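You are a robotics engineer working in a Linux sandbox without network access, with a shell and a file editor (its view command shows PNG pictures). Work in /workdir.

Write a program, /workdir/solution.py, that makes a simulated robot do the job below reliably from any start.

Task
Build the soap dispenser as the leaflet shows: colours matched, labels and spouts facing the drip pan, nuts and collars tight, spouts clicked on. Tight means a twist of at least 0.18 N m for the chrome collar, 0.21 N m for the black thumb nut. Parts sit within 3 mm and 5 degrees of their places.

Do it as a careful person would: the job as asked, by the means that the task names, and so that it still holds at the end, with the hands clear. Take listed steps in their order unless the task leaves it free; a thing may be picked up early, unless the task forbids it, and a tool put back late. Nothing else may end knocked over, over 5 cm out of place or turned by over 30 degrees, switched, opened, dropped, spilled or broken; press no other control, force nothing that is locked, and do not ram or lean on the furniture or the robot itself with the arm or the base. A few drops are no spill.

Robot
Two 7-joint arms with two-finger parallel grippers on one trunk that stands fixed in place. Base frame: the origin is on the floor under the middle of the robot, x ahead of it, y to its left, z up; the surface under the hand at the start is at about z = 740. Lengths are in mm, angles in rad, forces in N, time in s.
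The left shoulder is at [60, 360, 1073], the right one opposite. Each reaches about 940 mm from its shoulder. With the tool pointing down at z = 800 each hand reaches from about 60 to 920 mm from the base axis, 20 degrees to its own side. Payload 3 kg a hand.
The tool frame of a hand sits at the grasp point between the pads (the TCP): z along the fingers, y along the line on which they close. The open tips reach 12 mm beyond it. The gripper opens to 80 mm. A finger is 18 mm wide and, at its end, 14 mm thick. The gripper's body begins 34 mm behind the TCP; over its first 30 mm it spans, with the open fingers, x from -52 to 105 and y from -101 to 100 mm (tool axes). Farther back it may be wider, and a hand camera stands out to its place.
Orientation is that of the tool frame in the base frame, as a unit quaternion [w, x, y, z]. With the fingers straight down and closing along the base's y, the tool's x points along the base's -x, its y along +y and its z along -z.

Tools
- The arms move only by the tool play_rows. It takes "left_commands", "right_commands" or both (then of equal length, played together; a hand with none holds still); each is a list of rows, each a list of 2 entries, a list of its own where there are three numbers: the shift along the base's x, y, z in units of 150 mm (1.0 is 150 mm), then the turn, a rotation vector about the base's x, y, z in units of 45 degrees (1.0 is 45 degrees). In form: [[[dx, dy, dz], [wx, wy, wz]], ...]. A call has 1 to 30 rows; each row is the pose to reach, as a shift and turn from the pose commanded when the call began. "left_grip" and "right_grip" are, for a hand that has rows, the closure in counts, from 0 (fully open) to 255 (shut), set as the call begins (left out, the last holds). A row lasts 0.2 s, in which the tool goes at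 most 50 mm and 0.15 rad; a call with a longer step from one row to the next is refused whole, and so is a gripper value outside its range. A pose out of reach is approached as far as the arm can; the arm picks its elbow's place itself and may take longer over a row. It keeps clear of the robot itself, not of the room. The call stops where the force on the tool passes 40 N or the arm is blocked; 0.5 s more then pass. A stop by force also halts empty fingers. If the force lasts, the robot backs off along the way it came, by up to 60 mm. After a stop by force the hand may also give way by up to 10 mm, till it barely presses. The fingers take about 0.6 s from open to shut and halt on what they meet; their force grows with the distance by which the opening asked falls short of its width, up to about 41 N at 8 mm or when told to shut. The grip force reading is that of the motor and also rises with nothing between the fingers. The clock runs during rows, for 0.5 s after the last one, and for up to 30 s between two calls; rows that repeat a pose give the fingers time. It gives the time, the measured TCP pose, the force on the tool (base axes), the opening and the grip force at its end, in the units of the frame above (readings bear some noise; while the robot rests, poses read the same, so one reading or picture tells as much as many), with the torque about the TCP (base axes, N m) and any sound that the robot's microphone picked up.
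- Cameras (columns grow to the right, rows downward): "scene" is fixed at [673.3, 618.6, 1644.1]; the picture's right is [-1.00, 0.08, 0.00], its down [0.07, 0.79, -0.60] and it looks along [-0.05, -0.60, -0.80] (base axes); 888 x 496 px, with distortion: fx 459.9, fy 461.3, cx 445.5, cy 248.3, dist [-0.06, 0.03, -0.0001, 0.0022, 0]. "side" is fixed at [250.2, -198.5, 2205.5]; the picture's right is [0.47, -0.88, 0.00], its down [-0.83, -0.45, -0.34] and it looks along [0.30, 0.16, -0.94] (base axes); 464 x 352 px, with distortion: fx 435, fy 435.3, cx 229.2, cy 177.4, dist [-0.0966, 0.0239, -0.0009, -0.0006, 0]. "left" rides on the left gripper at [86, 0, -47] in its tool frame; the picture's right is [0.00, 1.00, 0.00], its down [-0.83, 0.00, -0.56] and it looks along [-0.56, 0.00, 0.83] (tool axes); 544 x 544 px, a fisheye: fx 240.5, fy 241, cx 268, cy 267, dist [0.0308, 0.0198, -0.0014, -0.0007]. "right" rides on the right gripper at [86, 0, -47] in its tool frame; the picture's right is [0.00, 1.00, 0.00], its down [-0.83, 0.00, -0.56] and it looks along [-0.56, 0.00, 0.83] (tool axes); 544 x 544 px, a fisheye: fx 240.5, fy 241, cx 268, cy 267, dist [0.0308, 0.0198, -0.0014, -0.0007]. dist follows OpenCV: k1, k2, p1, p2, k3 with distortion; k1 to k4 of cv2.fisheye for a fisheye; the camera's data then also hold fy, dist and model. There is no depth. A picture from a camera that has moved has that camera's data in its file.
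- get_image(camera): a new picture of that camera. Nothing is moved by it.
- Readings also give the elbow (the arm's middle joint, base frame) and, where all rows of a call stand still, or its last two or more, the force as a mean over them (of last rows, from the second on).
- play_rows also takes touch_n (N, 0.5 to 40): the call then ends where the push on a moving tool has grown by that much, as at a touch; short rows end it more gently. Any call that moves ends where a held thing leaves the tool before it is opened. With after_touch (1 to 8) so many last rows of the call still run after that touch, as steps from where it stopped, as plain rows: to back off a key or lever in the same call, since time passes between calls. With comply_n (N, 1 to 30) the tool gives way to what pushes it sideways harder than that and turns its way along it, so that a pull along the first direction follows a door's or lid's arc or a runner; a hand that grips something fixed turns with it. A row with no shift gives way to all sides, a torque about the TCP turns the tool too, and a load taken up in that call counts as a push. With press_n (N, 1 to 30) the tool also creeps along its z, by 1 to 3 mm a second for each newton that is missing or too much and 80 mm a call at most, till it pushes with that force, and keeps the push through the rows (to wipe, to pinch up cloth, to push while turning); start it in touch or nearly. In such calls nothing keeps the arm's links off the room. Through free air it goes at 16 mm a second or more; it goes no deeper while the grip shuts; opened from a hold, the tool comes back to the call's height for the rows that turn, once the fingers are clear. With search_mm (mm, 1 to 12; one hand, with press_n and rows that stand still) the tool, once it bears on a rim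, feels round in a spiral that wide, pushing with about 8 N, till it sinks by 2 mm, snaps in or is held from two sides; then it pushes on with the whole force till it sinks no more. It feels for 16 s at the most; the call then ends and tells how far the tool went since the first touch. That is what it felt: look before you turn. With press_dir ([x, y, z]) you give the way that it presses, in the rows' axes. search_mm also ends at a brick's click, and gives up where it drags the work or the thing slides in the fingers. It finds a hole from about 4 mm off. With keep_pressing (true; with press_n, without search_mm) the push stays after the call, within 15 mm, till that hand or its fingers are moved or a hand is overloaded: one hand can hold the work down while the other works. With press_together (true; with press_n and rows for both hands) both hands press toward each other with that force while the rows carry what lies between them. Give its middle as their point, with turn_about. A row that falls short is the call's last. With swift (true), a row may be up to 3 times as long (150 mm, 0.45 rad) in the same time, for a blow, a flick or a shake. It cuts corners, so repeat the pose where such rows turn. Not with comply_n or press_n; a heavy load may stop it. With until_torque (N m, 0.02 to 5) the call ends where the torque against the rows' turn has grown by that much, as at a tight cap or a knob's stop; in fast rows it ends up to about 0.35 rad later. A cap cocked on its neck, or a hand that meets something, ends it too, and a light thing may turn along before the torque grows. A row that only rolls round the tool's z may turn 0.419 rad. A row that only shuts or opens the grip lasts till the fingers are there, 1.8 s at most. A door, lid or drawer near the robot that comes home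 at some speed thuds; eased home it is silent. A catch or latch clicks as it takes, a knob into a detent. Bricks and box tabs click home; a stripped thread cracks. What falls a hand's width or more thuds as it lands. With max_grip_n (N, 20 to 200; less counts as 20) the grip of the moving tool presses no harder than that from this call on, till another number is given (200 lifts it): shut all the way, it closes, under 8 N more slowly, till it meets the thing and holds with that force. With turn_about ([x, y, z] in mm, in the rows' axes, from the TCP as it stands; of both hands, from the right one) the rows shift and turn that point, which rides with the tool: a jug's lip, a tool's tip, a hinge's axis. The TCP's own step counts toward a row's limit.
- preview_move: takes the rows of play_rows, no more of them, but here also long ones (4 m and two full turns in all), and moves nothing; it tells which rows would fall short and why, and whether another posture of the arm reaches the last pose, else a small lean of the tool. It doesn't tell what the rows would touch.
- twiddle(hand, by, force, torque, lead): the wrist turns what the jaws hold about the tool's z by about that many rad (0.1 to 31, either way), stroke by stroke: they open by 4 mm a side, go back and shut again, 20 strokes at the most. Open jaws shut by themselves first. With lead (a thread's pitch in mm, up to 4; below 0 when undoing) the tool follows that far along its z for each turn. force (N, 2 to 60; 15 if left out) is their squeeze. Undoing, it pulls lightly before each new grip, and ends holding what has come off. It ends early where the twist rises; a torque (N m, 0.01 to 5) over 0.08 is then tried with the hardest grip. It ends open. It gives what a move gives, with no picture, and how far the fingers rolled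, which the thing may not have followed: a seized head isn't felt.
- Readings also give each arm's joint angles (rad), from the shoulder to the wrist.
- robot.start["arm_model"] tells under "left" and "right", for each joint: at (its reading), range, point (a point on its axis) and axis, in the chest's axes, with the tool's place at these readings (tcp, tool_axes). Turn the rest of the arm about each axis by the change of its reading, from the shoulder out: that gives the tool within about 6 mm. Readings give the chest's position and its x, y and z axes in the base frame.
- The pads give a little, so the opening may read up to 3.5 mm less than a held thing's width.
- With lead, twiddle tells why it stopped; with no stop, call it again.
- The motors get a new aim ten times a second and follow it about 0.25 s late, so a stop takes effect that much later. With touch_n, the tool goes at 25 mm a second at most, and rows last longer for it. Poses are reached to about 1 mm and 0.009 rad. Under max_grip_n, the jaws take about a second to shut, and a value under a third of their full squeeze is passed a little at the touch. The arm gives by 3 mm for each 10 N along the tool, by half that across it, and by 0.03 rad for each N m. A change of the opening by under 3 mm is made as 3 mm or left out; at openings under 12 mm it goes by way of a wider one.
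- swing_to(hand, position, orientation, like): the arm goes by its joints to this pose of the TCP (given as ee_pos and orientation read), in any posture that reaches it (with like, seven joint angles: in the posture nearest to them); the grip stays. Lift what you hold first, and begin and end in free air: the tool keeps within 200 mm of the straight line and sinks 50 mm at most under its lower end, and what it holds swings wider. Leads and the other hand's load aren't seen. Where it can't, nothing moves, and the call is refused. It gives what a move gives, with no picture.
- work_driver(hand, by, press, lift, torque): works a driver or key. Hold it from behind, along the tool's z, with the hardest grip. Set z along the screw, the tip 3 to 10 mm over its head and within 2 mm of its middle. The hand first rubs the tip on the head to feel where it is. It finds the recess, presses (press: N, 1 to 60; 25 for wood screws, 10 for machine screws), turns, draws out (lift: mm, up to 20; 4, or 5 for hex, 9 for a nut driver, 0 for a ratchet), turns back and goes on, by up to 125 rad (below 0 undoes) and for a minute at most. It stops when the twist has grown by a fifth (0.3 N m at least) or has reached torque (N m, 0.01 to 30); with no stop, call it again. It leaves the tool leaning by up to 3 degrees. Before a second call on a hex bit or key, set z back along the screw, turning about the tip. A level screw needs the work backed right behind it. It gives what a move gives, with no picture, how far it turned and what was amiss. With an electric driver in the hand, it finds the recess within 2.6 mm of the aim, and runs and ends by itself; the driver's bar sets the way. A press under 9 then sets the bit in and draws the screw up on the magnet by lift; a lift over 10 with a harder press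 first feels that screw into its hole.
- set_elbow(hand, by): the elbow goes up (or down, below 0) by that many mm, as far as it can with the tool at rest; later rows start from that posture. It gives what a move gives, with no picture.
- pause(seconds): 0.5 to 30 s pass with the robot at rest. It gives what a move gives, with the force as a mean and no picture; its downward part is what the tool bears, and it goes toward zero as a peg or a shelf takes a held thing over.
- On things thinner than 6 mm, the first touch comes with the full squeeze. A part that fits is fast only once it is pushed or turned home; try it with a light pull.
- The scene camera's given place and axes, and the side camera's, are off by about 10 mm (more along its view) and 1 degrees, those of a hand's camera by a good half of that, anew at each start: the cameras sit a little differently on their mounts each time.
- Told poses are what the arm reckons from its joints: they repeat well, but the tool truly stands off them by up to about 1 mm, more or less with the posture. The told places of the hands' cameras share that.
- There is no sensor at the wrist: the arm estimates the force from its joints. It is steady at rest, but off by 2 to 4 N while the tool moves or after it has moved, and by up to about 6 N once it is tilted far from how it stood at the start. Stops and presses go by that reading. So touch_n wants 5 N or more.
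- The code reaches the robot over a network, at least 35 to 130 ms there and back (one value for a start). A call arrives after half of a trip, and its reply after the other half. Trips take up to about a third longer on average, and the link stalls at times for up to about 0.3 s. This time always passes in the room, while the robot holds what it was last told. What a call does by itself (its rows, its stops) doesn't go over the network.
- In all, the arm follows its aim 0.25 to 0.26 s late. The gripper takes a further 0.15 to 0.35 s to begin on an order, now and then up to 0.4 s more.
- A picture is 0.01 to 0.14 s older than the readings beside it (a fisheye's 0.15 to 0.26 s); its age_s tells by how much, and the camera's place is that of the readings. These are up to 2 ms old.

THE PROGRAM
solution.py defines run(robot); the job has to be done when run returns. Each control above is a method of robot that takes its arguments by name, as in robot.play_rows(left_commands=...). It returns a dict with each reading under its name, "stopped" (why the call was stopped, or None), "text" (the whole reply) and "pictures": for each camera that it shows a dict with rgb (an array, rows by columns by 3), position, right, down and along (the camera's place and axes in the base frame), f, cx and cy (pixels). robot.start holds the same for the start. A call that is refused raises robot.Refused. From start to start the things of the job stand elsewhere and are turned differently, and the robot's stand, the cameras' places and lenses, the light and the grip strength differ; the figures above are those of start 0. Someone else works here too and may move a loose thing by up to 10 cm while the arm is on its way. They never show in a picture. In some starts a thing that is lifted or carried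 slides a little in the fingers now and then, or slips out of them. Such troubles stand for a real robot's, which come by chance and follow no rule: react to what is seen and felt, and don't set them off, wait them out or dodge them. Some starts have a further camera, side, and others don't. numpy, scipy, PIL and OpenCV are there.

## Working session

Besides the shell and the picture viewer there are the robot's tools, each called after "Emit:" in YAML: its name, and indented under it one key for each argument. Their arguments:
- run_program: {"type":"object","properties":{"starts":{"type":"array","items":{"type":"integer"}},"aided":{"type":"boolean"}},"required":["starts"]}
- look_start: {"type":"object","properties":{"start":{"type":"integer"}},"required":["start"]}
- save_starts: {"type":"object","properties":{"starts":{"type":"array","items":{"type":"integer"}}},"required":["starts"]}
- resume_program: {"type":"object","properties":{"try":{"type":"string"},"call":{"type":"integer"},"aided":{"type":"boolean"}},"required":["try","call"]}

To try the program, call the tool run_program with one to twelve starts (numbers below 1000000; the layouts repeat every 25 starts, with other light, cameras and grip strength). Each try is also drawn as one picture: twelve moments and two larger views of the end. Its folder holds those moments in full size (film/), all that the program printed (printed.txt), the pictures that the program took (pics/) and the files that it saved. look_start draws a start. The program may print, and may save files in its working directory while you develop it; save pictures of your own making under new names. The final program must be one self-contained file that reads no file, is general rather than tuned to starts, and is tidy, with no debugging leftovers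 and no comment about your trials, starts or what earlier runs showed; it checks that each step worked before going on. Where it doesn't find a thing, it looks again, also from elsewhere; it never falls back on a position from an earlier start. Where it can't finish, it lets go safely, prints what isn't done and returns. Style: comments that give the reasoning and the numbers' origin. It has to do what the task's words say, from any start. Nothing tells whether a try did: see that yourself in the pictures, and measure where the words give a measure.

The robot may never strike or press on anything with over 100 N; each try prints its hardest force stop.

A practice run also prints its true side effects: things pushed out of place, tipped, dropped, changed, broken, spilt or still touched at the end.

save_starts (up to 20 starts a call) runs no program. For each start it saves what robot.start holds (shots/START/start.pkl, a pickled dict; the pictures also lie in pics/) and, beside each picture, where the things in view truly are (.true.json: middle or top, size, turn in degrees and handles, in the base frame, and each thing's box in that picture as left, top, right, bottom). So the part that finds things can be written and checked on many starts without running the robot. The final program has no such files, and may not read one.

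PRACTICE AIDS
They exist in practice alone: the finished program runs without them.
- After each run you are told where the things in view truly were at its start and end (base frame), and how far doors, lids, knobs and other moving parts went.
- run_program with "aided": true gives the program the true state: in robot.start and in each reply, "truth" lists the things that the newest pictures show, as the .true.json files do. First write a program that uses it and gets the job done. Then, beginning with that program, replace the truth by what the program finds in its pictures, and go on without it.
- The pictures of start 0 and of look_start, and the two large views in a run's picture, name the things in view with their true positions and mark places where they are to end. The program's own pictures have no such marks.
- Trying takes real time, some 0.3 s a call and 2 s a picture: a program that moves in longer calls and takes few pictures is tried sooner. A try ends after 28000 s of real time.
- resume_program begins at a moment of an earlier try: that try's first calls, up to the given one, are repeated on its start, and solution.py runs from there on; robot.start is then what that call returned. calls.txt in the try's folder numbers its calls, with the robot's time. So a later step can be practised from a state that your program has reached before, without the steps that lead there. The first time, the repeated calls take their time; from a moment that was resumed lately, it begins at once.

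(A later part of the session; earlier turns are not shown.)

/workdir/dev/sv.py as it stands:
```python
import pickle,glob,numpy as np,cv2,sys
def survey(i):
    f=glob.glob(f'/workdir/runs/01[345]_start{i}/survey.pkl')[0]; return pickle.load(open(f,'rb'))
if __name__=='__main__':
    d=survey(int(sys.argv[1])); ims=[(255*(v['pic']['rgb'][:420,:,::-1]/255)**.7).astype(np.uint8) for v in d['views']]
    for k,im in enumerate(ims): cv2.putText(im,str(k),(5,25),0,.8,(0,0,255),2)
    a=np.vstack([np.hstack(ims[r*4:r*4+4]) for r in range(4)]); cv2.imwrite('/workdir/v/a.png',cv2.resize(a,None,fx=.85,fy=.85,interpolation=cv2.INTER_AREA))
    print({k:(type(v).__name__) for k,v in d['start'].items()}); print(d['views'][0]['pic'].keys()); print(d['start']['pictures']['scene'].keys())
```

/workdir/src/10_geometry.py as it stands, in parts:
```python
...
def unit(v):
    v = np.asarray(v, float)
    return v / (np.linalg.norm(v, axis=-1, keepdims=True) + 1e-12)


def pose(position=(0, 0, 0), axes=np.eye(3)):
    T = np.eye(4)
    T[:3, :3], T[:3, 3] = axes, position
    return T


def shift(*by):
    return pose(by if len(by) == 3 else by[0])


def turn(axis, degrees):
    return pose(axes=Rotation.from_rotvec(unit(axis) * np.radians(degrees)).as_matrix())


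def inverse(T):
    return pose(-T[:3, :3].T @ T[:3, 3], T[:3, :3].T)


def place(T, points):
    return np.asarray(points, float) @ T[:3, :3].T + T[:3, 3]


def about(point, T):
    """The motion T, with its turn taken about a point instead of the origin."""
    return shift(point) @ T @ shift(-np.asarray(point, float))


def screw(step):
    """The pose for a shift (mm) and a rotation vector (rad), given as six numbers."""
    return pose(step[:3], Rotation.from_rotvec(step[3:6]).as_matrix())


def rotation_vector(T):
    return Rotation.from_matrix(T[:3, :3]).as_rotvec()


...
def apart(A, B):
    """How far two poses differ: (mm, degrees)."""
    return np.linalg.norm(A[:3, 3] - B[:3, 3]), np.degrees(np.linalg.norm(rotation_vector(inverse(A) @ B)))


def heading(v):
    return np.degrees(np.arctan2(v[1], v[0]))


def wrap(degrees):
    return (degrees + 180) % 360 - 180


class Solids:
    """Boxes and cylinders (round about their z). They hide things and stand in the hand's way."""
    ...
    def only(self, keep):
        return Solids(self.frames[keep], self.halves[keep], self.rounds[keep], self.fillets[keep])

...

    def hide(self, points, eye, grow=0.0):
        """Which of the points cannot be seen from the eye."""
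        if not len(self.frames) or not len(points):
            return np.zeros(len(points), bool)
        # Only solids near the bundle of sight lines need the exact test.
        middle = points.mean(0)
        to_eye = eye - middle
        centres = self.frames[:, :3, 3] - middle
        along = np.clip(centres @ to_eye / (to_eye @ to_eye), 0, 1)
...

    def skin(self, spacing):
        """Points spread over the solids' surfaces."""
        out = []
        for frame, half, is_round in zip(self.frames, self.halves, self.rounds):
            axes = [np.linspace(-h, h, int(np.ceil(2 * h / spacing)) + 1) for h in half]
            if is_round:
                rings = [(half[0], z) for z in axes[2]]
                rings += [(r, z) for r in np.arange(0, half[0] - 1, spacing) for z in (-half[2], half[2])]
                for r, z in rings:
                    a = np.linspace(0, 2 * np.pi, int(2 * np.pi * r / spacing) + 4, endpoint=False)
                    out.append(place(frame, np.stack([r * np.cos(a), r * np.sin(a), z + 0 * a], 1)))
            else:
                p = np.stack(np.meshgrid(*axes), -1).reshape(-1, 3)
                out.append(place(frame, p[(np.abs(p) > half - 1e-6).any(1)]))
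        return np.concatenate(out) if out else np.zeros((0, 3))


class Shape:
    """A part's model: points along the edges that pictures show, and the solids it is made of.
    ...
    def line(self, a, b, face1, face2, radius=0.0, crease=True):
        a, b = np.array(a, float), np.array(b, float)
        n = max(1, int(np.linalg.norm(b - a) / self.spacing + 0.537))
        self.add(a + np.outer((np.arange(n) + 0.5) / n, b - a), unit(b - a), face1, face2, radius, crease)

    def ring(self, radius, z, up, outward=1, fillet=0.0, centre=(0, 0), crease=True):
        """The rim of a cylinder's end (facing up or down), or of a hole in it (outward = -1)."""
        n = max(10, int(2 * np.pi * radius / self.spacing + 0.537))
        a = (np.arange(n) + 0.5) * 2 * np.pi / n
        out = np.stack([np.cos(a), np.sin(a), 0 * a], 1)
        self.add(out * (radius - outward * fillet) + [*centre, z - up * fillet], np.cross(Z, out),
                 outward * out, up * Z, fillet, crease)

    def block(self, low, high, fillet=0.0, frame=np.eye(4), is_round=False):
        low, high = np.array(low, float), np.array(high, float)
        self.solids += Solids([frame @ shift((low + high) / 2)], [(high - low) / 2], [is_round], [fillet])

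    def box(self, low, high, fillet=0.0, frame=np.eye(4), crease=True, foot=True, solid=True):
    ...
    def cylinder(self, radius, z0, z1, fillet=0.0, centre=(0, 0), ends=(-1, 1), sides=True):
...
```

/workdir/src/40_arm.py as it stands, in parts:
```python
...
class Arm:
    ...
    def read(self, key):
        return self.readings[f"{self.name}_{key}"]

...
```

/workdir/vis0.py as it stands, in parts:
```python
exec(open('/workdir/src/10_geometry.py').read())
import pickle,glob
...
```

View /workdir/v/a.png

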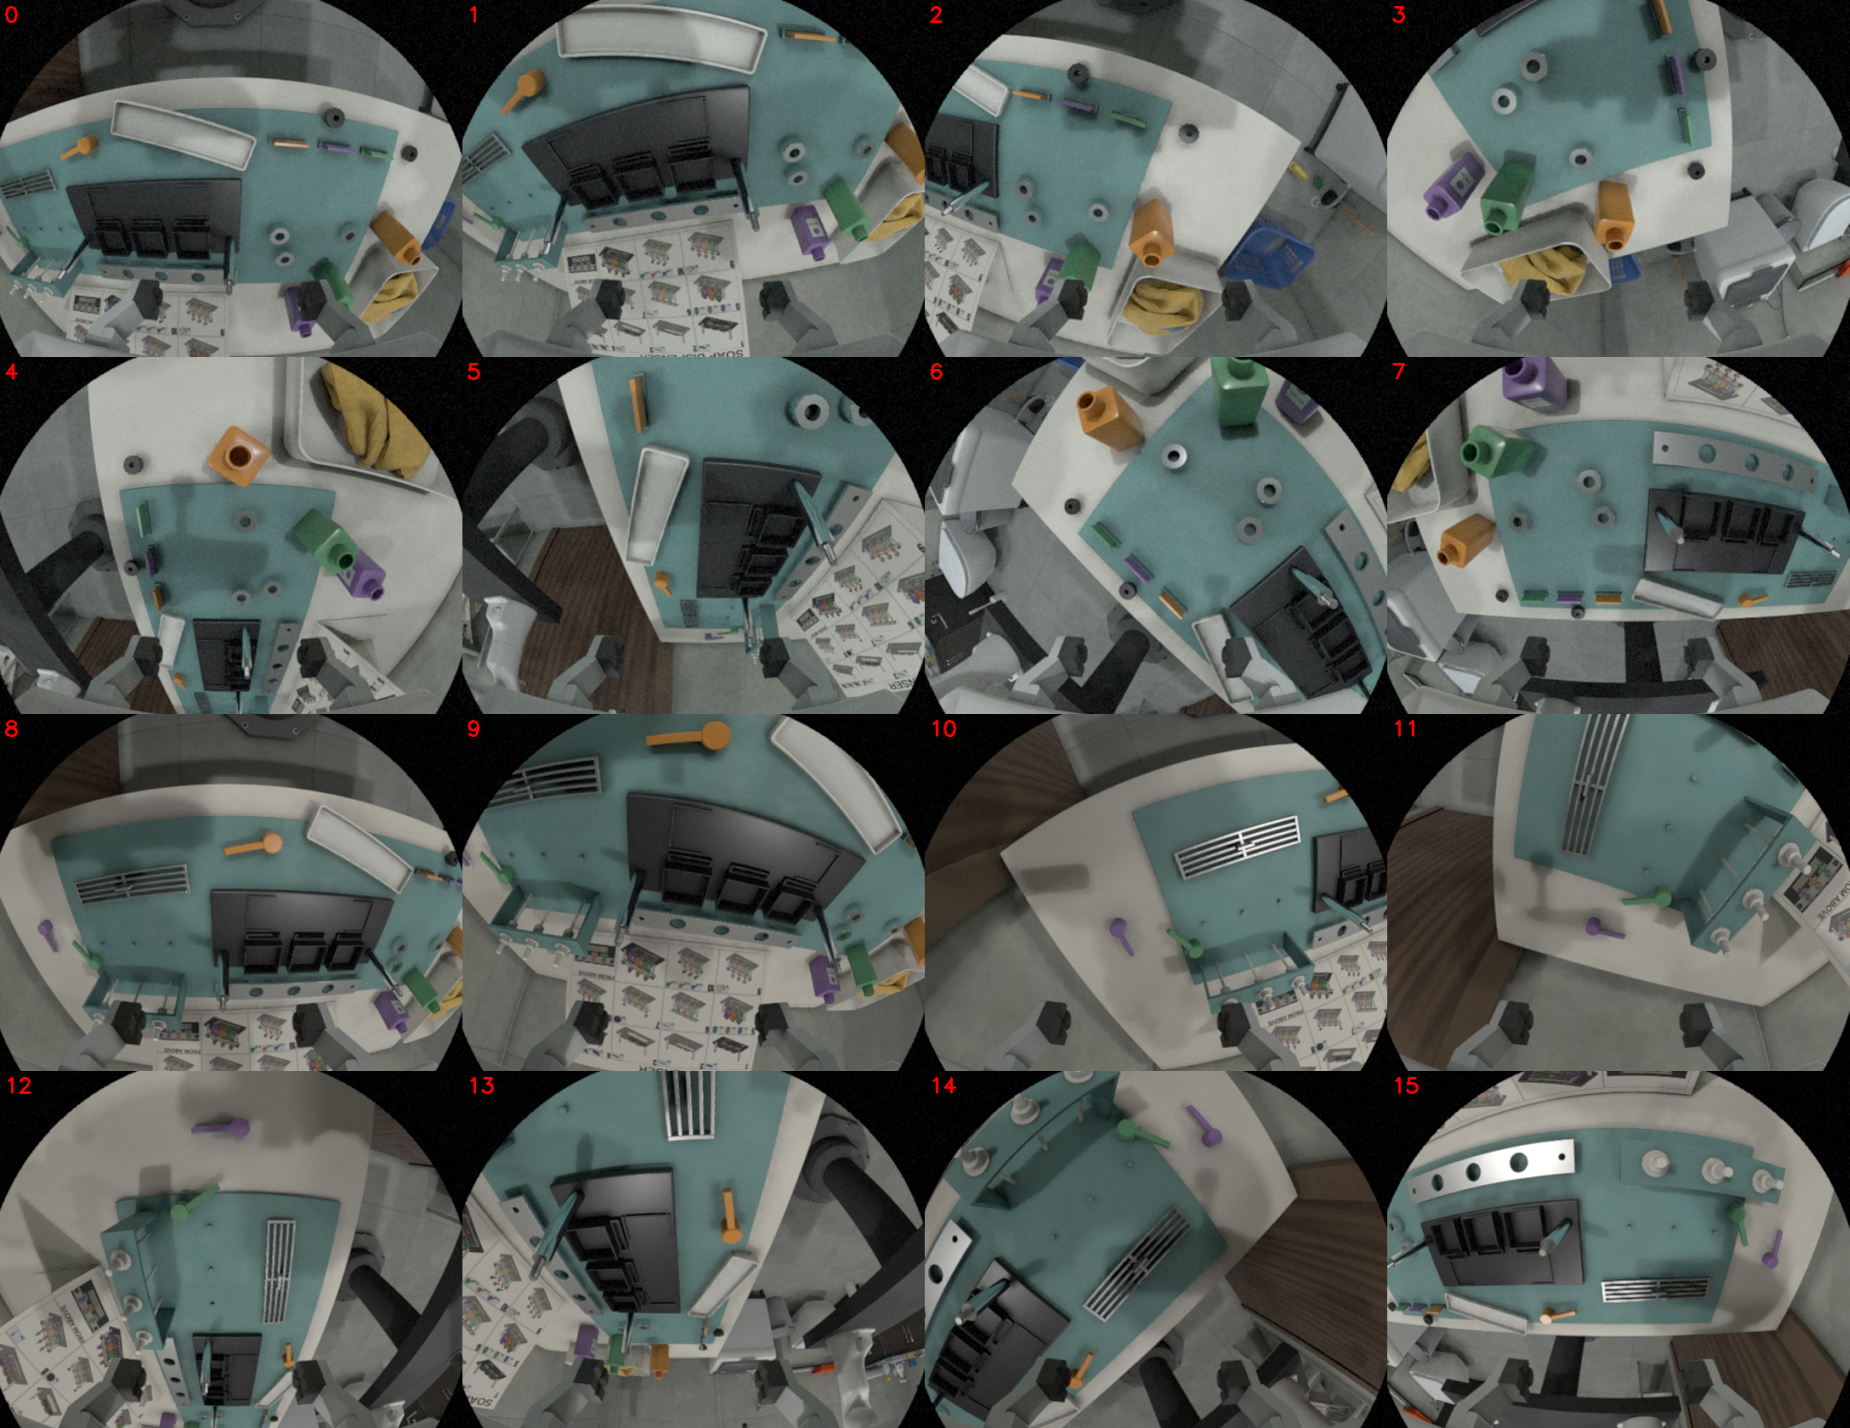

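```bash
cd /workdir && python - <<'E'
import re
s=open('src/10_geometry.py').read()
old=s[s.index("    def hide(self, points, eye, grow=0.0):"):s.index("    def skin(self, spacing):")]
new='''    def cut(self, points, ends, grow):
        """Where the ways from the points to the ends enter and leave each solid, from 0 to 1."""
        half = np.maximum(self.halves + np.reshape(grow, (-1, 1)), 0.05)[:, None]
        a = self.local(points)
        d = self.local(ends) - a
        d[np.abs(d) < 1e-9] = 1e-9
        t0, t1 = (-half - a) / d, (half - a) / d
        enter, leave = np.minimum(t0, t1).max(-1), np.maximum(t0, t1).min(-1)
        r = self.rounds
        if r.any():
            aa, dd = a[r, :, :2], d[r, :, :2]
            qa, qb = (dd * dd).sum(-1), (aa * dd).sum(-1)
            disc = qb * qb - qa * ((aa * aa).sum(-1) - half[r, :, 0] ** 2)
            root = np.sqrt(np.maximum(disc, 0))
            enter[r] = np.where(disc > 0, np.maximum(enter[r], (-qb - root) / qa), np.inf)
            leave[r] = np.minimum(leave[r], (-qb + root) / qa)
        return enter, leave

    def hide(self, points, eye, grow=0.0):
        """Which of the points cannot be seen from the eye."""
        if not len(self.frames) or not len(points):
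            return np.zeros(len(points), bool)
        # Only solids near the bundle of sight lines need the exact test.
        middle = points.mean(0)
        to_eye = eye - middle
        centres = self.frames[:, :3, 3] - middle
        along = np.clip(centres @ to_eye / (to_eye @ to_eye), 0, 1)
        off = np.linalg.norm(centres - along[:, None] * to_eye, axis=1)
        spread = np.linalg.norm(points - middle, axis=1).max()
        near = self.only(off < spread + np.linalg.norm(self.halves, axis=1) + abs(grow))
        # A solid shrinks by a little more than its fillet takes off a corner (0.3 r), so that it
        # does not hide its own edges.
        enter, leave = near.cut(points, eye[None], grow - 0.2 - 0.32 * near.fillets)
        return ((enter < leave) & (leave > 0) & (enter < 1)).any(0)

'''
s=s.replace(old,new); open('src/10_geometry.py','w').write(s)
E
cat > src/20_parts.py <<'E'


# --------------------------------------------------------------------------------------------
# The kit. Sizes were measured in close-up pictures. A part's frame has z up and x away from the
# drip pan, as it sits in the dispenser.
# --------------------------------------------------------------------------------------------

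TABLE, MAT = 740.0, 8.0                    # the table's height (from the task), the mat's thickness
PITCH, POSTS = 72.0, 130.0                 # from the middle pocket to the next, and to a post
POCKETS = {"green": PITCH, "orange": 0.0, "purple": -PITCH}      # as on the leaflet


def hand_solids(gap):
    """The gripper in its tool frame: fingers (the first four solids), body, camera and wrist."""
    s = Shape()
    for side in (np.eye(4), turn(Z, 180)):
        s.block((-9, gap / 2, -7), (9, gap / 2 + 14.5, 12.25), frame=side)
        s.block((-10.5, gap / 2 + 1, -36), (10.5, gap / 2 + 26, -7), frame=side)
    s.block((-22, -102, -110), (22, 102, -34))
    s.block((-52, -17, -78), (-22, 17, -42))
    s.block((-45, -45, -210), (45, 45, -105), is_round=True)
    s.block((22, -17, -80), (105, 17, -47))
    return s.solids


def mat_shape():
    s = Shape(12)
    s.box((-160, -390, -MAT), (160, 390, 0), foot=False)
    return s


def jig_shape():
    """What stands on the mat: the pump rack, the tile holders, the bar's rests and some pegs."""
    s = Shape(6)
    s.box((90, -368, 90), (130, -202, 94))
    for y in (-368, -206):
        s.box((90, y, 0), (130, y + 4, 90), foot=False)
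    for y in (205, 275, 345):
        s.block((-125, y - 25, 0), (-115, y + 25, 8))
    for y in (-100, 100):
        s.block((105, y - 5, 0), (141, y + 5, 12))
    return s


def base_shape():
    s = Shape(5)
    s.box((-101, -146.5, -12), (31.6, 146.5, 0), 1, crease=False)
    for y in POCKETS.values():
        for k in range(4):
            wall = shift(0, y, 0) @ turn(Z, 90 * k)
            s.block((25, -27.4, 0), (27.4, 27.4, 18), frame=wall)
            s.line(*place(wall, [(25, -25, 18), (25, 25, 18)]), -wall[:3, 0], Z)
            s.line(*place(wall, [(27.4, -27.4, 18), (27.4, 27.4, 18)]), wall[:3, 0], Z)
        for x in (-40, -32):                                     # the walls of the tile's slot
            s.block((x, y - 25, 0), (x + 2, y + 25, 10))
    for y in (-POSTS, POSTS):
        s.spacing = 4
        s.cylinder(8, 0, 90, centre=(0, y), ends=(1,))
        s.spacing = 2
        s.cylinder(4, 90, 107, 0.5, centre=(0, y), ends=(1,))
    return s


def bar_shape():
    s = Shape(5)
    s.box((-21, -145, 0), (21, 145, 5), 0.3, solid=False)
    s.spacing = 3
    for y in POCKETS.values():
        s.ring(13, 5, 1, -1, centre=(0, y))
    for y in (-POSTS, POSTS):
        s.ring(4.2, 5, 1, -1, centre=(0, y))
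    for x in (-21, 13):
        s.block((x, -145, 0), (x + 8, 145, 5))
    for y0, y1 in ((-145, -85.5), (-58.5, -13.5), (13.5, 58.5), (85.5, 145)):
        s.block((-13, y0, 0), (13, y1, 5))
    return s


def pan_shape():
    s = Shape(4)
    s.box((-23.5, -95, 0), (23.5, 95, 14), 1, crease=False, solid=False)
    s.block((-23.5, -95, 0), (23.5, 95, 4), 1)
    for k, (u, v) in enumerate([(23.5, 95), (95, 23.5)] * 2):
        wall = turn(Z, 90 * k)
        s.block((u - 3, -v, 0), (u, v, 14), 1, wall)
        s.line(*place(wall, [(u - 3, 6 - v, 14), (u - 3, v - 6, 14)]), -wall[:3, 0], Z)
    return s


def grid_shape():
    s = Shape(6)
    for x in np.linspace(-18, 18, 5):
        s.box((x - 1.5, -87, 0), (x + 1.5, 87, 8), foot=abs(x) > 17)
    s.spacing = 2
    for y in (-91, 87):
        s.box((-19.5, y, 0), (19.5, y + 4, 8))
    s.box((-2, -12, 8), (2, 12, 20), foot=False)
    return s


def tile_shape():
    s = Shape(2)
    s.box((-2, -22, 0), (2, 22, 28), 0.5, crease=False)
    return s


def flask_shape():
    s = Shape(3)
    s.box((-24, -24, 0), (24, 24, 90), 5, crease=False)
    s.spacing = 2
    s.cylinder(12, 90, 111, 0.7, ends=(1,))
    s.ring(8.5, 111, 1, -1)
    return s


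def pump_shape():
    """The origin is under the flange."""
    s = Shape(1.5)
    s.cylinder(4, 11, 31, 0.5, ends=(1,))
    s.cylinder(7, 2, 11, 0.5, ends=(1,))
    s.cylinder(12, 0, 2, 0.3)
    s.spacing = 3
    s.cylinder(7.5, -26, 0, ends=(-1,))
    s.cylinder(2.5, -90, -26, ends=())
    return s


def collar_shape():
    """Its side is a mirror and shows no edges; its top does."""
    s = Shape(2)
    s.block((-17, -17, 0), (17, 17, 17), 1, is_round=True)
    s.ring(16, 18, 1)
    s.ring(7.6, 18, 1, -1)
    return s


def nut_shape():
    s = Shape(2)
    s.cylinder(13.5, 0, 14.5, 0.5)
    s.ring(4, 14.5, 1, -1)
    return s


def spout_shape():
    s = Shape(2)
    s.cylinder(11.75, 0, 23, 1)
    s.box((-57.5, -3.8, -3.5), (0, 3.8, 3.5), 0.5, shift(0, 0, 20) @ turn(Y, -3.5))
    return s
E
cat > src/30_vision.py <<'E'


# --------------------------------------------------------------------------------------------
# Seeing: pictures of the hand cameras, and fitting models to the edges in them.
# --------------------------------------------------------------------------------------------

# Hue (degrees), how far from it still counts, and the least saturation.
HUES = {"teal": (178, 24, 0.16), "orange": (28, 13, 0.36), "green": (128, 27, 0.22), "purple": (272, 35, 0.2)}
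TONES = [*HUES, "black"]


def sample(image, uv):
    uv = np.asarray(uv, np.float32)
    return cv2.remap(image, uv[..., 0], uv[..., 1], cv2.INTER_LINEAR)


class Camera:
    """What is learnt about a hand's camera: how it sits on its mount, and its colour cast."""

    def __init__(self):
        self.mount, self.whites = np.eye(4), []

    def balance(self, rgb):
        """Scale the colours so that the table, the largest pale thing in view, is a neutral 180."""
        pixels = rgb[::6, ::6].reshape(-1, 3).astype(np.float32)
        pale = pixels[pixels.min(1) > np.percentile(pixels.min(1), 88)]
        if len(self.whites) < 9:                                 # close-ups show too little table
            self.whites.append(np.median(pale, axis=0))
        return rgb * (180 / np.median(self.whites, axis=0)).astype(np.float32)


class View:
    """One picture of a fisheye camera."""

    def __init__(self, picture, camera, tool, gap):
        axes = Rotation.from_matrix(np.transpose([picture[k] for k in ("right", "down", "along")]))
        self.told, self.camera = pose(picture["position"], axes.as_matrix()), camera
        self.focal, self.centre = np.array([picture["f"], picture["fy"]]), np.array([picture["cx"], picture["cy"]])
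        self.dist = [*picture["dist"][::-1], 1]
        self.hand = hand_solids(gap).only(slice(0, 5)).at(tool)
        self.image = cv2.GaussianBlur(camera.balance(picture["rgb"]), (0, 0), 0.6)
        # Most of a picture is smooth, so the median step between pixels is the grain.
        middle = self.image[100:300, 100:440]
        self.grain = max(float(np.median(np.linalg.norm(np.diff(middle, axis=0), axis=-1))), 1.5)
        hue, saturation, value = cv2.split(cv2.cvtColor(cv2.GaussianBlur(self.image, (0, 0), 0.8), cv2.COLOR_RGB2HSV))
        tones = [np.clip((spread - np.abs(wrap(hue - middle))) / 8 + 0.5, 0, 1)
                 * np.clip((saturation - least) / 0.1 + 0.5, 0, 1) * np.clip(value / 15 - 1, 0, 1)
                 for middle, spread, least in HUES.values()]
        tones.append(np.clip((85 - value) / 25, 0, 1) * np.clip((0.35 - saturation) / 0.1, 0, 1))
        self.tones = {name: (255 * t).astype(np.uint8) for name, t in zip(TONES, tones)}

    @property
    def T(self):
        return self.told @ self.camera.mount

    @property
    def eye(self):
        return self.T[:3, 3]

    def project(self, points):
        c = place(inverse(self.T), points)
        r = np.hypot(c[..., 0], c[..., 1]) + 1e-9
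        angle = np.arctan2(r, c[..., 2])
        scale = angle * np.polyval(self.dist, np.minimum(angle, 1.6) ** 2) / r
        return c[..., :2] * scale[..., None] * self.focal + self.centre

    def rays(self, uv):
        """Sight lines in the camera's own axes."""
        q = (uv - self.centre) / self.focal
        angle = bent = np.linalg.norm(q, axis=-1, keepdims=True) + 1e-12
        for _ in range(6):
            angle = bent / np.polyval(self.dist, angle ** 2)
        return np.concatenate([q * np.sin(angle) / bent, np.cos(angle)], -1)

    def sees(self, points, margin=1.5):
        """Which points lie inside the picture's circle and are not behind the hand."""
        uv = self.project(points)
        size = np.array(self.image.shape[1::-1])
        inside = (np.linalg.norm(uv - self.centre, axis=-1) < 1.18 * self.focal[0]) & ((uv > 5) & (uv < size - 6)).all(-1)
        inside[inside] = ~self.hand.hide(points[inside], self.eye, margin)
        return inside

    def contour(self, shape, T, others):
        """The shape's visible edge points, with their pixels, directions there and outward normals."""
        points, tangent, outward, outline, _ = shape.contour(T, self.eye)
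        keep = self.sees(points)
        keep[keep] = ~(shape.solids.at(T) + others).hide(points[keep], self.eye)
        points, uv = points[keep], self.project(points[keep])
        along = self.project(points + 0.3 * tangent[keep]) - uv
        # An edge seen end on has many points in few pixels: they count for less.
        weight = np.minimum(np.linalg.norm(along, axis=1) / 0.3, 1)
        along = unit(along)
        across = np.stack([-along[:, 1], along[:, 0]], 1)
        across[((self.project(points + 0.3 * outward[keep]) - uv) * across).sum(1) < 0] *= -1
        return points, uv, along, across, outline[keep], weight

    def match(self, shape, T, others, reach, tone=None):
        """Look across each model edge for an edge in the picture, within reach (pixels).

        Returns the model points, the planes through the eye and the edges found (as normals in
        the camera's axes), and weights. With a tone, only edges where that tone ends count.
        """
        points, uv, along, across, outline, weight = self.contour(shape, T, others)
        if not len(points):
            return points, points, weight
        steps = np.arange(-reach - 1, reach + 1.01, 0.5)
        image = self.image if tone is None else self.tones[tone]
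        profile = sum(sample(image, uv[:, None] + across[:, None] * steps[:, None] + k * along[:, None])
                      .astype(np.float32) for k in (-1.5, 0, 1.5)) / 3
        fall = profile[:, :-2] - profile[:, 2:]
        slope = np.linalg.norm(fall, axis=-1) / self.grain if tone is None else fall * outline[:, None] / 8
        peak = (slope[:, 1:-1] >= slope[:, 2:]) & (slope[:, 1:-1] > slope[:, :-2]) & (slope[:, 1:-1] > 1.5)
        merit = peak * np.clip(slope[:, 1:-1], 0, 16) ** 0.7 * np.exp(-0.5 * (steps[2:-2] / (0.6 * reach)) ** 2)
        i = np.flatnonzero(peak.any(1))
        j = merit[i].argmax(1) + 1
        before, at, after = slope[i, j - 1], slope[i, j], slope[i, j + 1]
        found = uv[i] + across[i] * (steps[j + 1] + 0.25 * (before - after) / (before - 2 * at + after - 1e-6))[:, None]
        planes = unit(np.cross(self.rays(found), self.rays(found + 0.5 * along[i])))
        return points[i], planes, weight[i] * np.minimum(at / 6, 1)

    def residuals(self, points, planes):
        """Pixels between model points and the edges found, and how these change with a small
        screw motion of the points in the base frame, and of the camera in its own."""
        local = place(inverse(self.T), points)
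        normal = planes * self.focal[0] / np.linalg.norm(local, axis=1, keepdims=True)
        world = normal @ self.T[:3, :3].T
        return (local * normal).sum(1), np.hstack([world, np.cross(points, world)]), -np.hstack([normal, np.cross(local, normal)])

    def evidence(self, shape, T, others, tone=None):
        """How well the picture bears the shape out: (sum of agreement, sum of weights).

        An edge that runs the model's way counts up to +1, one across it -1, so that clutter gives 0.
        """
        points, uv, along, across, outline, weight = self.contour(shape, T, others)
        if not len(points):
            return 0.0, 0.0
        spots = uv[:, None] + across[:, None] * np.array([-0.6, 0, 0.6])[:, None]
        a, b = (((sample(self.image, spots + 0.7 * d[:, None]) - sample(self.image, spots - 0.7 * d[:, None])) ** 2)
                .sum(-1).mean(-1) for d in (across, along))
        agreement = (a - b) / (a + b + (4 * self.grain) ** 2)
        if tone:
            inside = sample(self.tones[tone], uv[:, None] + across[:, None] * np.array([-2.5, -1.2, 2.0])[:, None]) / 255
            agreement *= np.where(outline, inside[:, :2].max(1), inside.max(1))
        weight = weight * (200 / np.linalg.norm(points - self.eye, axis=1)) ** 2
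        return float(agreement @ weight), float(weight.sum())


def robust_step(residual, slopes, weight, prior, offset, scale):
    """The step that best removes the residuals, with outliers set aside and a prior held to."""
    step = np.zeros(len(offset))
    for _ in range(5):
        w = weight / (1 + ((residual + slopes @ step) / scale) ** 2) ** 2
        step = -np.linalg.solve(slopes.T @ (slopes * w[:, None]) + prior, slopes.T @ (w * residual) + prior @ offset)
    return step


def lever(frame):
    """Turns a small screw motion in the frame's axes, about its origin, into one in the base frame."""
    R, p = frame[:3, :3], frame[:3, 3]
    return np.block([[R, np.cross(p, R.T).T], [np.zeros((3, 3)), R]])


def stiffness(doubt):
    """The prior for doubts given in mm and degrees."""
    return np.diag(1 / np.r_[doubt[:3], np.radians(doubt[3:])] ** 2)


def fit(shape, T, views, others, doubt, frame=None, reaches=(5, 4, 3, 2, 1.5), tone=None):
    """Refine a pose. The doubt in it is given along and about the axes of the frame."""
    frame = shift(T[:3, 3]) if frame is None else frame
    moved = np.eye(4)
    for reach in reaches:
        now = frame @ moved @ inverse(frame) @ T
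        rows = []
        for view in views:
            points, planes, weight = view.match(shape, now, others, reach, tone if reach > 3 else None)
            residual, slopes, _ = view.residuals(points, planes)
            rows.append((residual, slopes @ lever(frame), weight))
        offset = np.r_[moved[:3, 3], rotation_vector(moved)]
        moved = screw(robust_step(*map(np.concatenate, zip(*rows)), stiffness(doubt), offset, 0.3 * reach)) @ moved
    return frame @ moved @ inverse(frame) @ T


def calibrate(views, things, others, reaches, tone=None):
    """Fit the cameras' mounts together with the places of things that lie flat."""
    cameras = list({view.camera: None for view in views})
    n = len(things) + len(cameras)
    # The task puts a hand's camera about 6 mm and half a degree off its told place.
    doubts = [(50, 50, 1e-3, 1e-3, 1e-3, 20)] * len(things) + [(6, 6, 6, 0.6, 0.6, 0.6)] * len(cameras)
    prior = np.diag(np.concatenate([np.diag(stiffness(d)) for d in doubts]))
    for reach in reaches:
        rows = []
        for (k, thing), view in itertools.product(enumerate(things), views):
            points, planes, weight = view.match(thing.shape, thing.T, others(thing), reach, tone)
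            slopes = np.zeros((len(points), n, 6))
            residual, by_thing, slopes[:, len(things) + cameras.index(view.camera)] = view.residuals(points, planes)
            slopes[:, k] = by_thing @ lever(shift(thing.T[:3, 3]))
            rows.append((residual, slopes.reshape(-1, 6 * n), weight))
        offset = np.concatenate([np.zeros(6 * len(things))]
                                + [np.r_[c.mount[:3, 3], rotation_vector(c.mount)] for c in cameras])
        steps = robust_step(*map(np.concatenate, zip(*rows)), prior, offset, 0.3 * reach).reshape(n, 6)
        for thing, step in zip(things, steps):
            thing.T = about(thing.T[:3, 3], screw(step)) @ thing.T
        for camera, step in zip(cameras, steps[len(things):]):
            camera.mount = camera.mount @ screw(step)
E
cat > dev/env.py <<'E'
import sys,time,pickle,glob,types
sys.path[:0]=['/workdir','/workdir/dev']
for f in sorted(glob.glob('/workdir/src/[1-4]*.py')): exec(compile(open(f).read(),f,'exec'))
from sv import survey
cv2.setNumThreads(1); np.set_printoptions(precision=2,suppress=True,linewidth=160)
def load_views(i):
    d=survey(i); cams={'left':Camera(),'right':Camera()}
    return d,cams,[View(v['pic'],cams[v['hand']],v['pose'],v['gap']) for v in d['views']]
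def overlay(v,items,scale=4,pad=12,gamma=.7,others=Solids(),box=None):
    pts=[v.contour(sh,T,others)[1] for sh,T in items]; uv=np.concatenate(pts)
    if not len(uv): return np.zeros((10,10,3),np.uint8)
    lo=np.maximum(uv.min(0)-pad,0).astype(int); hi=np.minimum(uv.max(0)+pad,543).astype(int)
    if box is not None: lo,hi=np.array(box[:2]),np.array(box[2:])
    if scale>20: scale=scale/max(hi-lo)
    im=(255*np.clip(v.image[lo[1]:hi[1],lo[0]:hi[0],::-1]/255,0,1)**gamma).astype(np.uint8); im=cv2.resize(im,None,fx=scale,fy=scale,interpolation=cv2.INTER_CUBIC)
    for p in uv: cv2.circle(im,tuple((((p-lo+.5)*scale-.5)*16).astype(int)),13,(0,0,255),-1,cv2.LINE_AA,4)
    return im
def mosaic(ims,W=1600):
    rows=[];cur=[]
    for i in ims:
        i=i[:,:W]
        if sum(c.shape[1]+3 for c in cur)+i.shape[1]>W and cur: rows.append(cur);cur=[]
        cur.append(i)
    rows.append(cur); out=[]
    for r in rows:
        h=max(i.shape[0] for i in r); x=np.hstack([cv2.copyMakeBorder(i,0,h-i.shape[0]+3,0,3,0) for i in r]); out.append(cv2.copyMakeBorder(x,0,0,0,max(0,W+3-x.shape[1]),0)[:,:W+3])
    return np.vstack(out)
def label(im,t):
    im=np.ascontiguousarray(im); cv2.putText(im,str(t),(3,13),0,.42,(0,0,0),3); cv2.putText(im,str(t),(3,13),0,.42,(0,255,255),1); return im
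def ortho(views,z,x0,x1,y0,y1,step=1.,power=3):
    xs=np.arange(x1,x0,-step); ys=np.arange(y1,y0,-step); P=np.stack([*np.meshgrid(xs,ys,indexing='ij'),np.full((len(xs),len(ys)),z)],-1)
    acc=0;W=1e-30
    for v in views:
        c=P[::6,::6]; m=cv2.resize(v.sees(c.reshape(-1,3),5).reshape(c.shape[:2]).astype(np.float32),P.shape[1::-1])>.99
        d=P-v.eye; r=np.linalg.norm(d,axis=-1); w=(m*(-d[...,2]/r*200/r).clip(0)**power)[...,None]
        acc=acc+w*sample(v.image,v.project(P)); W=W+w
    return (255*np.clip(acc/W/255,0,1)**.8).astype(np.uint8)[...,::-1]
E
cat > dev/cal.py <<'E'
exec(open('/workdir/dev/env.py').read())
NS=types.SimpleNamespace
out={}
for i in range(25):
    t0=time.time(); d,cams,V=load_views(i); t1=time.time()
    y0=[t for t in d['start']['truth'] if 'bar' in t['name']][0]['centre'][1]
    mat=NS(shape=mat_shape(),T=shift(748+10,y0-12,748)@turn(Z,1.5))
    calibrate(V,[mat],lambda t:Solids(),(30,20,12,8,5,4),'teal'); m1={h:c.mount.copy() for h,c in cams.items()}; e1=mat.T[:2,3]-[748,y0]
    base=NS(shape=base_shape(),T=mat.T@shift(35,0,12)); bar=NS(shape=bar_shape(),T=mat.T@shift(123,0,12)); th=[mat,base,bar]; jig=jig_shape()
    calibrate(V,th,lambda t:sum([o.shape.solids.at(o.T) for o in th if o is not t],jig.solids.at(mat.T)),(4,3,2.5,2,1.5,1.5))
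    print(i,'%.1f %.1f'%(t1-t0,time.time()-t1),'e1',e1,'mat',mat.T[:2,3]-[748,y0],'%.2f'%heading(mat.T[:3,0]),'base',base.T[:2,3]-[783,y0],'%.2f'%heading(base.T[:3,0]),'bar',bar.T[:2,3]-[871,y0],'d',np.array([apart(m1[h],c.mount) for h,c in cams.items()]).ravel(),'gr %.1f %.1f'%(V[0].grain,V[8].grain))
    out[i]=dict(mount={h:c.mount for h,c in cams.items()},mat=mat.T,base=base.T,bar=bar.T,y0=y0)
pickle.dump(out,open('/workdir/dev/cal.pkl','wb'))
E
OMP_NUM_THREADS=1 python dev/cal.py
```

```text
0 0.3 0.8 e1 [0.12 1.12] mat [0.13 1.29] -0.09 base [0.47 1.17] -0.09 bar [0.24 0.9 ] d [2.   0.12 1.51 0.11] gr 2.7 2.3
1 0.4 0.7 e1 [-0.93 -0.83] mat [-1.36  0.29] 0.20 base [-0.9  -0.29] 0.21 bar [-2.02 -1.  ] d [3.16 0.06 4.66 0.31] gr 1.9 1.9
2 0.3 0.7 e1 [-0.84  1.54] mat [-0.8   1.54] 0.13 base [-0.41  1.61] 0.06 bar [-0.79  1.22] d [1.74 0.06 1.99 0.1 ] gr 1.7 2.8
3 0.3 0.8 e1 [-0.59  1.36] mat [-0.69  1.5 ] 0.06 base [-0.03  1.17] 0.01 bar [-0.41  1.04] d [1.59 0.1  2.02 0.06] gr 3.5 2.5
4 0.3 0.8 e1 [-0.11 -0.91] mat [-0.2  -0.96] -0.01 base [ 0.73 -0.59] -0.07 bar [ 0.08 -0.49] d [4.12 0.23 2.15 0.06] gr 2.3 3.3
5 0.3 0.8 e1 [-1.01  0.98] mat [-0.79  1.03] 0.16 base [-0.41  0.67] 0.11 bar [-0.65  0.59] d [1.92 0.21 2.27 0.12] gr 1.7 2.8
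6 0.3 0.7 e1 [0.14 1.36] mat [-0.11  1.52] -0.03 base [0.43 1.72] -0.05 bar [0.   1.81] d [2.49 0.14 2.35 0.1 ] gr 2.0 3.4
7 0.3 0.7 e1 [ 0.53 -1.73] mat [ 0.2  -2.64] -0.08 base [ 1.14 -1.9 ] -0.08 bar [ 0.5  -1.74] d [2.4  0.1  4.5  0.22] gr 1.9 2.8
8 0.3 0.8 e1 [0.4  1.29] mat [0.51 1.94] 0.14 base [1.05 0.85] 0.09 bar [0.94 0.88] d [1.25 0.17 1.65 0.06] gr 1.7 2.7
9 0.3 0.8 e1 [ 0.21 -0.12] mat [-0.05  0.99] -0.02 base [ 0.9  -1.43] -0.04 bar [ 0.33 -1.29] d [4.18 0.21 3.39 0.15] gr 2.1 2.6
10 0.3 0.8 e1 [0.69 1.42] mat [0.44 1.45] -0.21 base [0.4  1.36] -0.11 bar [0.26 0.24] d [2.39 0.43 2.36 0.12] gr 1.9 3.5
11 0.3 0.8 e1 [-1.2   0.86] mat [-0.96  1.24] 0.29 base [-0.3   0.96] 0.36 bar [-0.94  1.15] d [1.78 0.16 3.73 0.15] gr 1.7 2.0
12 0.3 0.8 e1 [0.71 2.11] mat [0.56 2.28] -0.08 base [1.07 2.03] -0.16 bar [0.87 2.14] d [1.99 0.08 1.95 0.11] gr 2.6 3.1
13 0.3 0.8 e1 [ 0.84 -2.26] mat [ 0.71 -2.71] -0.03 base [ 1.72 -1.17] -0.05 bar [ 0.86 -0.29] d [2.56 0.11 3.25 0.18] gr 2.2 1.9
14 0.3 0.8 e1 [ 0.65 -0.05] mat [ 0.8  -0.67] -0.11 base [ 1.27 -0.86] -0.18 bar [ 0.54 -0.9 ] d [2.78 0.11 3.08 0.15] gr 2.8 2.0
15 0.3 0.8 e1 [0.19 0.  ] mat [0.   0.35] -0.06 base [0.81 0.27] -0.26 bar [ 0.34 -0.15] d [2.36 0.11 1.9  0.06] gr 2.6 1.9
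16 0.3 0.8 e1 [ 0.69 -1.4 ] mat [ 0.65 -0.72] -0.15 base [ 1.17 -1.85] -0.28 bar [ 0.79 -1.67] d [2.61 0.08 2.48 0.08] gr 2.1 3.5
17 0.3 0.8 e1 [ 0.66 -0.78] mat [ 0.6  -0.37] -0.04 base [ 1.29 -0.8 ] -0.16 bar [ 1.12 -0.76] d [2.19 0.11 2.   0.09] gr 1.7 3.6
18 0.3 0.8 e1 [-0.14 -0.27] mat [-0.07  0.47] -0.09 base [ 0.81 -1.09] -0.12 bar [-0.06 -1.14] d [3.32 0.13 2.27 0.1 ] gr 1.7 2.3
19 0.3 0.8 e1 [1.45 0.55] mat [1.06 0.34] -0.21 base [1.11 0.27] -0.11 bar [1.37 0.08] d [2.24 0.29 1.9  0.13] gr 2.2 2.6
20 0.3 0.8 e1 [ 1.22 -0.18] mat [1.23 1.23] -0.17 base [ 1.38 -0.2 ] -0.23 bar [1.06 0.11] d [3.75 0.11 2.61 0.06] gr 1.7 2.1
21 0.3 0.8 e1 [-0.75 -0.3 ] mat [-0.54  0.24] -0.01 base [ 0.15 -0.99] -0.02 bar [-0.42 -0.65] d [2.66 0.14 2.38 0.08] gr 2.4 2.7
22 0.3 0.8 e1 [ 0.66 -1.31] mat [ 0.63 -1.61] -0.17 base [ 1.12 -1.11] -0.25 bar [ 0.82 -1.48] d [1.97 0.09 2.48 0.13] gr 2.4 1.7
23 0.3 0.8 e1 [1.87 0.13] mat [1.92 1.23] -0.25 base [ 1.98 -0.03] -0.21 bar [ 1.82 -0.17] d [3.39 0.11 2.55 0.1 ] gr 3.8 1.9
24 0.3 0.8 e1 [-1.2  -0.41] mat [-0.96 -0.08] 0.27 base [-0.33 -0.17] 0.32 bar [-0.98 -0.27] d [2.03 0.13 3.51 0.22] gr 2.6 2.0
```

```bash
cd /workdir && cat > dev/cal2.py <<'E'
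exec(open('/workdir/dev/env.py').read())
NS=types.SimpleNamespace
out={}
for i in range(25):
    t0=time.time(); d,cams,V=load_views(i); t1=time.time()
    y0=[t for t in d['start']['truth'] if 'bar' in t['name']][0]['centre'][1]
    mat=NS(shape=mat_shape(),T=shift(748+10,y0-12,748)@turn(Z,1.5))
    calibrate(V,[mat],lambda t:Solids(),(30,20,12,8,5,4),'teal')
    calibrate(V,[mat],lambda t:Solids(),(5,4,3,3,2));m0={h:c.mount.copy() for h,c in cams.items()}
    base=NS(shape=base_shape(),T=mat.T@shift(35,0,12)); bar=NS(shape=bar_shape(),T=mat.T@shift(123,0,12)); th=[mat,base,bar]; jig=jig_shape()
    oth=lambda t:sum([o.shape.solids.at(o.T) for o in th if o is not t],jig.solids.at(mat.T))
    calibrate(V,th,oth,(5,4,4,3,3,2.5,2,2));m1={h:c.mount.copy() for h,c in cams.items()}
    calibrate(V,th,oth,(3,3,3,3,3,3,2.5,2,2,1.5,1.5))
    # per view rigid offset
    offs=[]
    for v in V:
        rows=[]
        for t in th:
            p,pl,w=v.match(t.shape,t.T,oth(t),3); r,s,_=v.residuals(p,pl); rows.append((r,s@lever(shift(v.eye)),w))
        offs.append(robust_step(*map(np.concatenate,zip(*rows)),stiffness((2,2,2,.05,.05,.05)),np.zeros(6),1)[:3])
    offs=np.array(offs)
    print(i,'mat',mat.T[:2,3]-[748,y0],'%.2f'%heading(mat.T[:3,0]),'base',base.T[:2,3]-mat.T[:2,3]-[35,0],'bar',bar.T[:2,3]-mat.T[:2,3]-[123,0],'d',np.array([[apart(m0[h],c.mount)[0],apart(m1[h],c.mount)[0]] for h,c in cams.items()]).ravel(),'offs',offs.std(0),offs[:8].mean(0)-offs[8:].mean(0))
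    out[i]=dict(mount={h:c.mount for h,c in cams.items()},mat=mat.T,base=base.T,bar=bar.T,y0=y0)
pickle.dump(out,open('/workdir/dev/cal.pkl','wb'))
E
OMP_NUM_THREADS=1 python dev/cal2.py
```

```text
0 mat [0.13 1.29] -0.09 base [ 0.34 -0.13] bar [ 0.11 -0.39] d [1.61 0.18 1.13 0.01] offs [0.37 0.52 0.5 ] [ 0.06  0.41 -0.32]
1 mat [-1.29  0.6 ] 0.22 base [ 0.48 -0.76] bar [-0.74 -1.48] d [2.79 0.21 4.16 0.12] offs [0.61 0.84 0.63] [-0.3  -1.16 -0.31]
2 mat [-0.8   1.54] 0.13 base [0.39 0.07] bar [ 0.   -0.32] d [0.71 0.08 1.37 0.09] offs [0.2  0.37 0.5 ] [-0.12  0.5   0.25]
3 mat [-0.69  1.51] 0.06 base [ 0.67 -0.37] bar [ 0.28 -0.52] d [1.09 0.2  1.84 0.11] offs [0.3  0.69 0.41] [-0.11  1.21 -0.02]
4 mat [-0.2  -0.83] -0.01 base [0.86 0.42] bar [0.26 0.32] d [3.32 0.36 1.73 0.15] offs [0.48 1.13 0.69] [ 0.35 -1.72 -0.82]
5 mat [-0.79  1.04] 0.16 base [ 0.36 -0.36] bar [ 0.12 -0.46] d [0.17 0.16 0.64 0.2 ] offs [0.35 0.56 0.53] [0.15 0.66 0.32]
6 mat [-0.17  1.51] -0.03 base [0.72 0.36] bar [0.15 0.38] d [1.74 0.36 2.84 0.3 ] offs [0.5  0.64 0.6 ] [-0.1   0.89 -0.35]
7 mat [ 0.08 -2.83] -0.11 base [1.06 0.9 ] bar [0.37 1.09] d [2.   0.37 4.28 0.32] offs [0.48 0.92 0.8 ] [-0.42 -1.3   0.43]
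8 mat [0.1  1.81] 0.09 base [0.82 0.31] bar [0.4  0.48] d [0.63 0.3  1.81 0.23] offs [0.55 0.66 0.58] [0.13 1.09 0.15]
9 mat [-0.04 -3.05] -0.01 base [1.   1.38] bar [0.25 1.78] d [3.09 0.24 3.34 0.21] offs [0.4  0.86 0.61] [-0.17 -1.08 -0.12]
10 mat [0.46 1.46] -0.22 base [-0.02 -0.14] bar [-0.25 -1.24] d [1.03 0.21 2.03 0.03] offs [0.61 0.65 0.49] [ 0.26  0.75 -0.27]
11 mat [-0.9   1.23] 0.30 base [ 0.63 -0.27] bar [-0.01 -0.08] d [0.39 0.1  2.73 0.05] offs [0.42 0.43 0.79] [0.01 0.1  0.83]
12 mat [0.57 2.28] -0.08 base [ 0.56 -0.22] bar [ 0.3  -0.11] d [1.23 0.18 1.18 0.17] offs [0.42 0.54 0.5 ] [ 0.14  0.57 -0.36]
13 mat [ 0.71 -2.73] -0.03 base [1.08 1.75] bar [0.18 2.54] d [1.86 0.26 2.36 0.13] offs [0.41 0.82 0.59] [-0.11 -1.03  0.69]
14 mat [ 0.71 -0.71] -0.12 base [ 0.55 -0.26] bar [-0.22 -0.2 ] d [1.87 0.07 3.01 0.35] offs [0.48 0.86 0.65] [-0.28 -1.24  0.19]
15 mat [0.   0.36] -0.06 base [ 0.81 -0.1 ] bar [ 0.33 -0.51] d [1.54 0.09 1.66 0.08] offs [0.34 0.62 0.56] [ 0.04 -0.84 -0.21]
16 mat [ 0.55 -0.72] -0.13 base [ 0.62 -1.18] bar [ 0.15 -0.9 ] d [2.61 0.23 2.03 0.04] offs [0.44 0.78 0.7 ] [ 0.29 -1.2  -0.62]
17 mat [ 0.59 -0.33] -0.04 base [ 0.72 -0.47] bar [ 0.52 -0.41] d [1.92 0.03 1.66 0.09] offs [0.34 0.82 0.48] [ 0.33 -1.   -0.33]
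18 mat [-0.07  0.47] -0.09 base [ 0.87 -1.59] bar [-0.01 -1.61] d [2.2  0.03 2.11 0.14] offs [0.3  0.86 0.7 ] [-0.09 -1.36 -0.64]
19 mat [1.16 0.08] -0.20 base [0.81 0.49] bar [ 0.41 -0.03] d [2.74 0.47 1.01 0.11] offs [0.45 0.68 0.8 ] [ 0.19  0.62 -1.02]
20 mat [1.15 1.71] -0.14 base [ 0.25 -1.95] bar [-0.08 -1.6 ] d [2.98 0.1  2.63 0.12] offs [0.33 0.99 0.72] [ 0.24 -1.42 -0.95]
21 mat [-0.56  0.47] -0.01 base [ 0.71 -1.56] bar [ 0.09 -1.11] d [1.98 0.02 1.81 0.1 ] offs [0.27 0.99 0.58] [-0.09 -1.53 -0.59]
22 mat [ 0.51 -0.82] -0.21 base [ 0.58 -0.24] bar [ 0.2  -0.59] d [2.15 0.29 1.71 0.27] offs [0.59 0.72 0.47] [-0.42 -1.12 -0.09]
23 mat [ 1.75 -1.34] -0.21 base [0.33 1.21] bar [0.1  1.22] d [3.61 0.41 2.73 0.06] offs [0.57 0.73 0.81] [ 0.07 -0.99 -0.27]
24 mat [-0.98 -0.09] 0.26 base [ 0.66 -0.06] bar [-0.   -0.19] d [0.74 0.08 2.57 0.14] offs [0.49 0.39 0.38] [ 0.26 -0.35  0.36]
```

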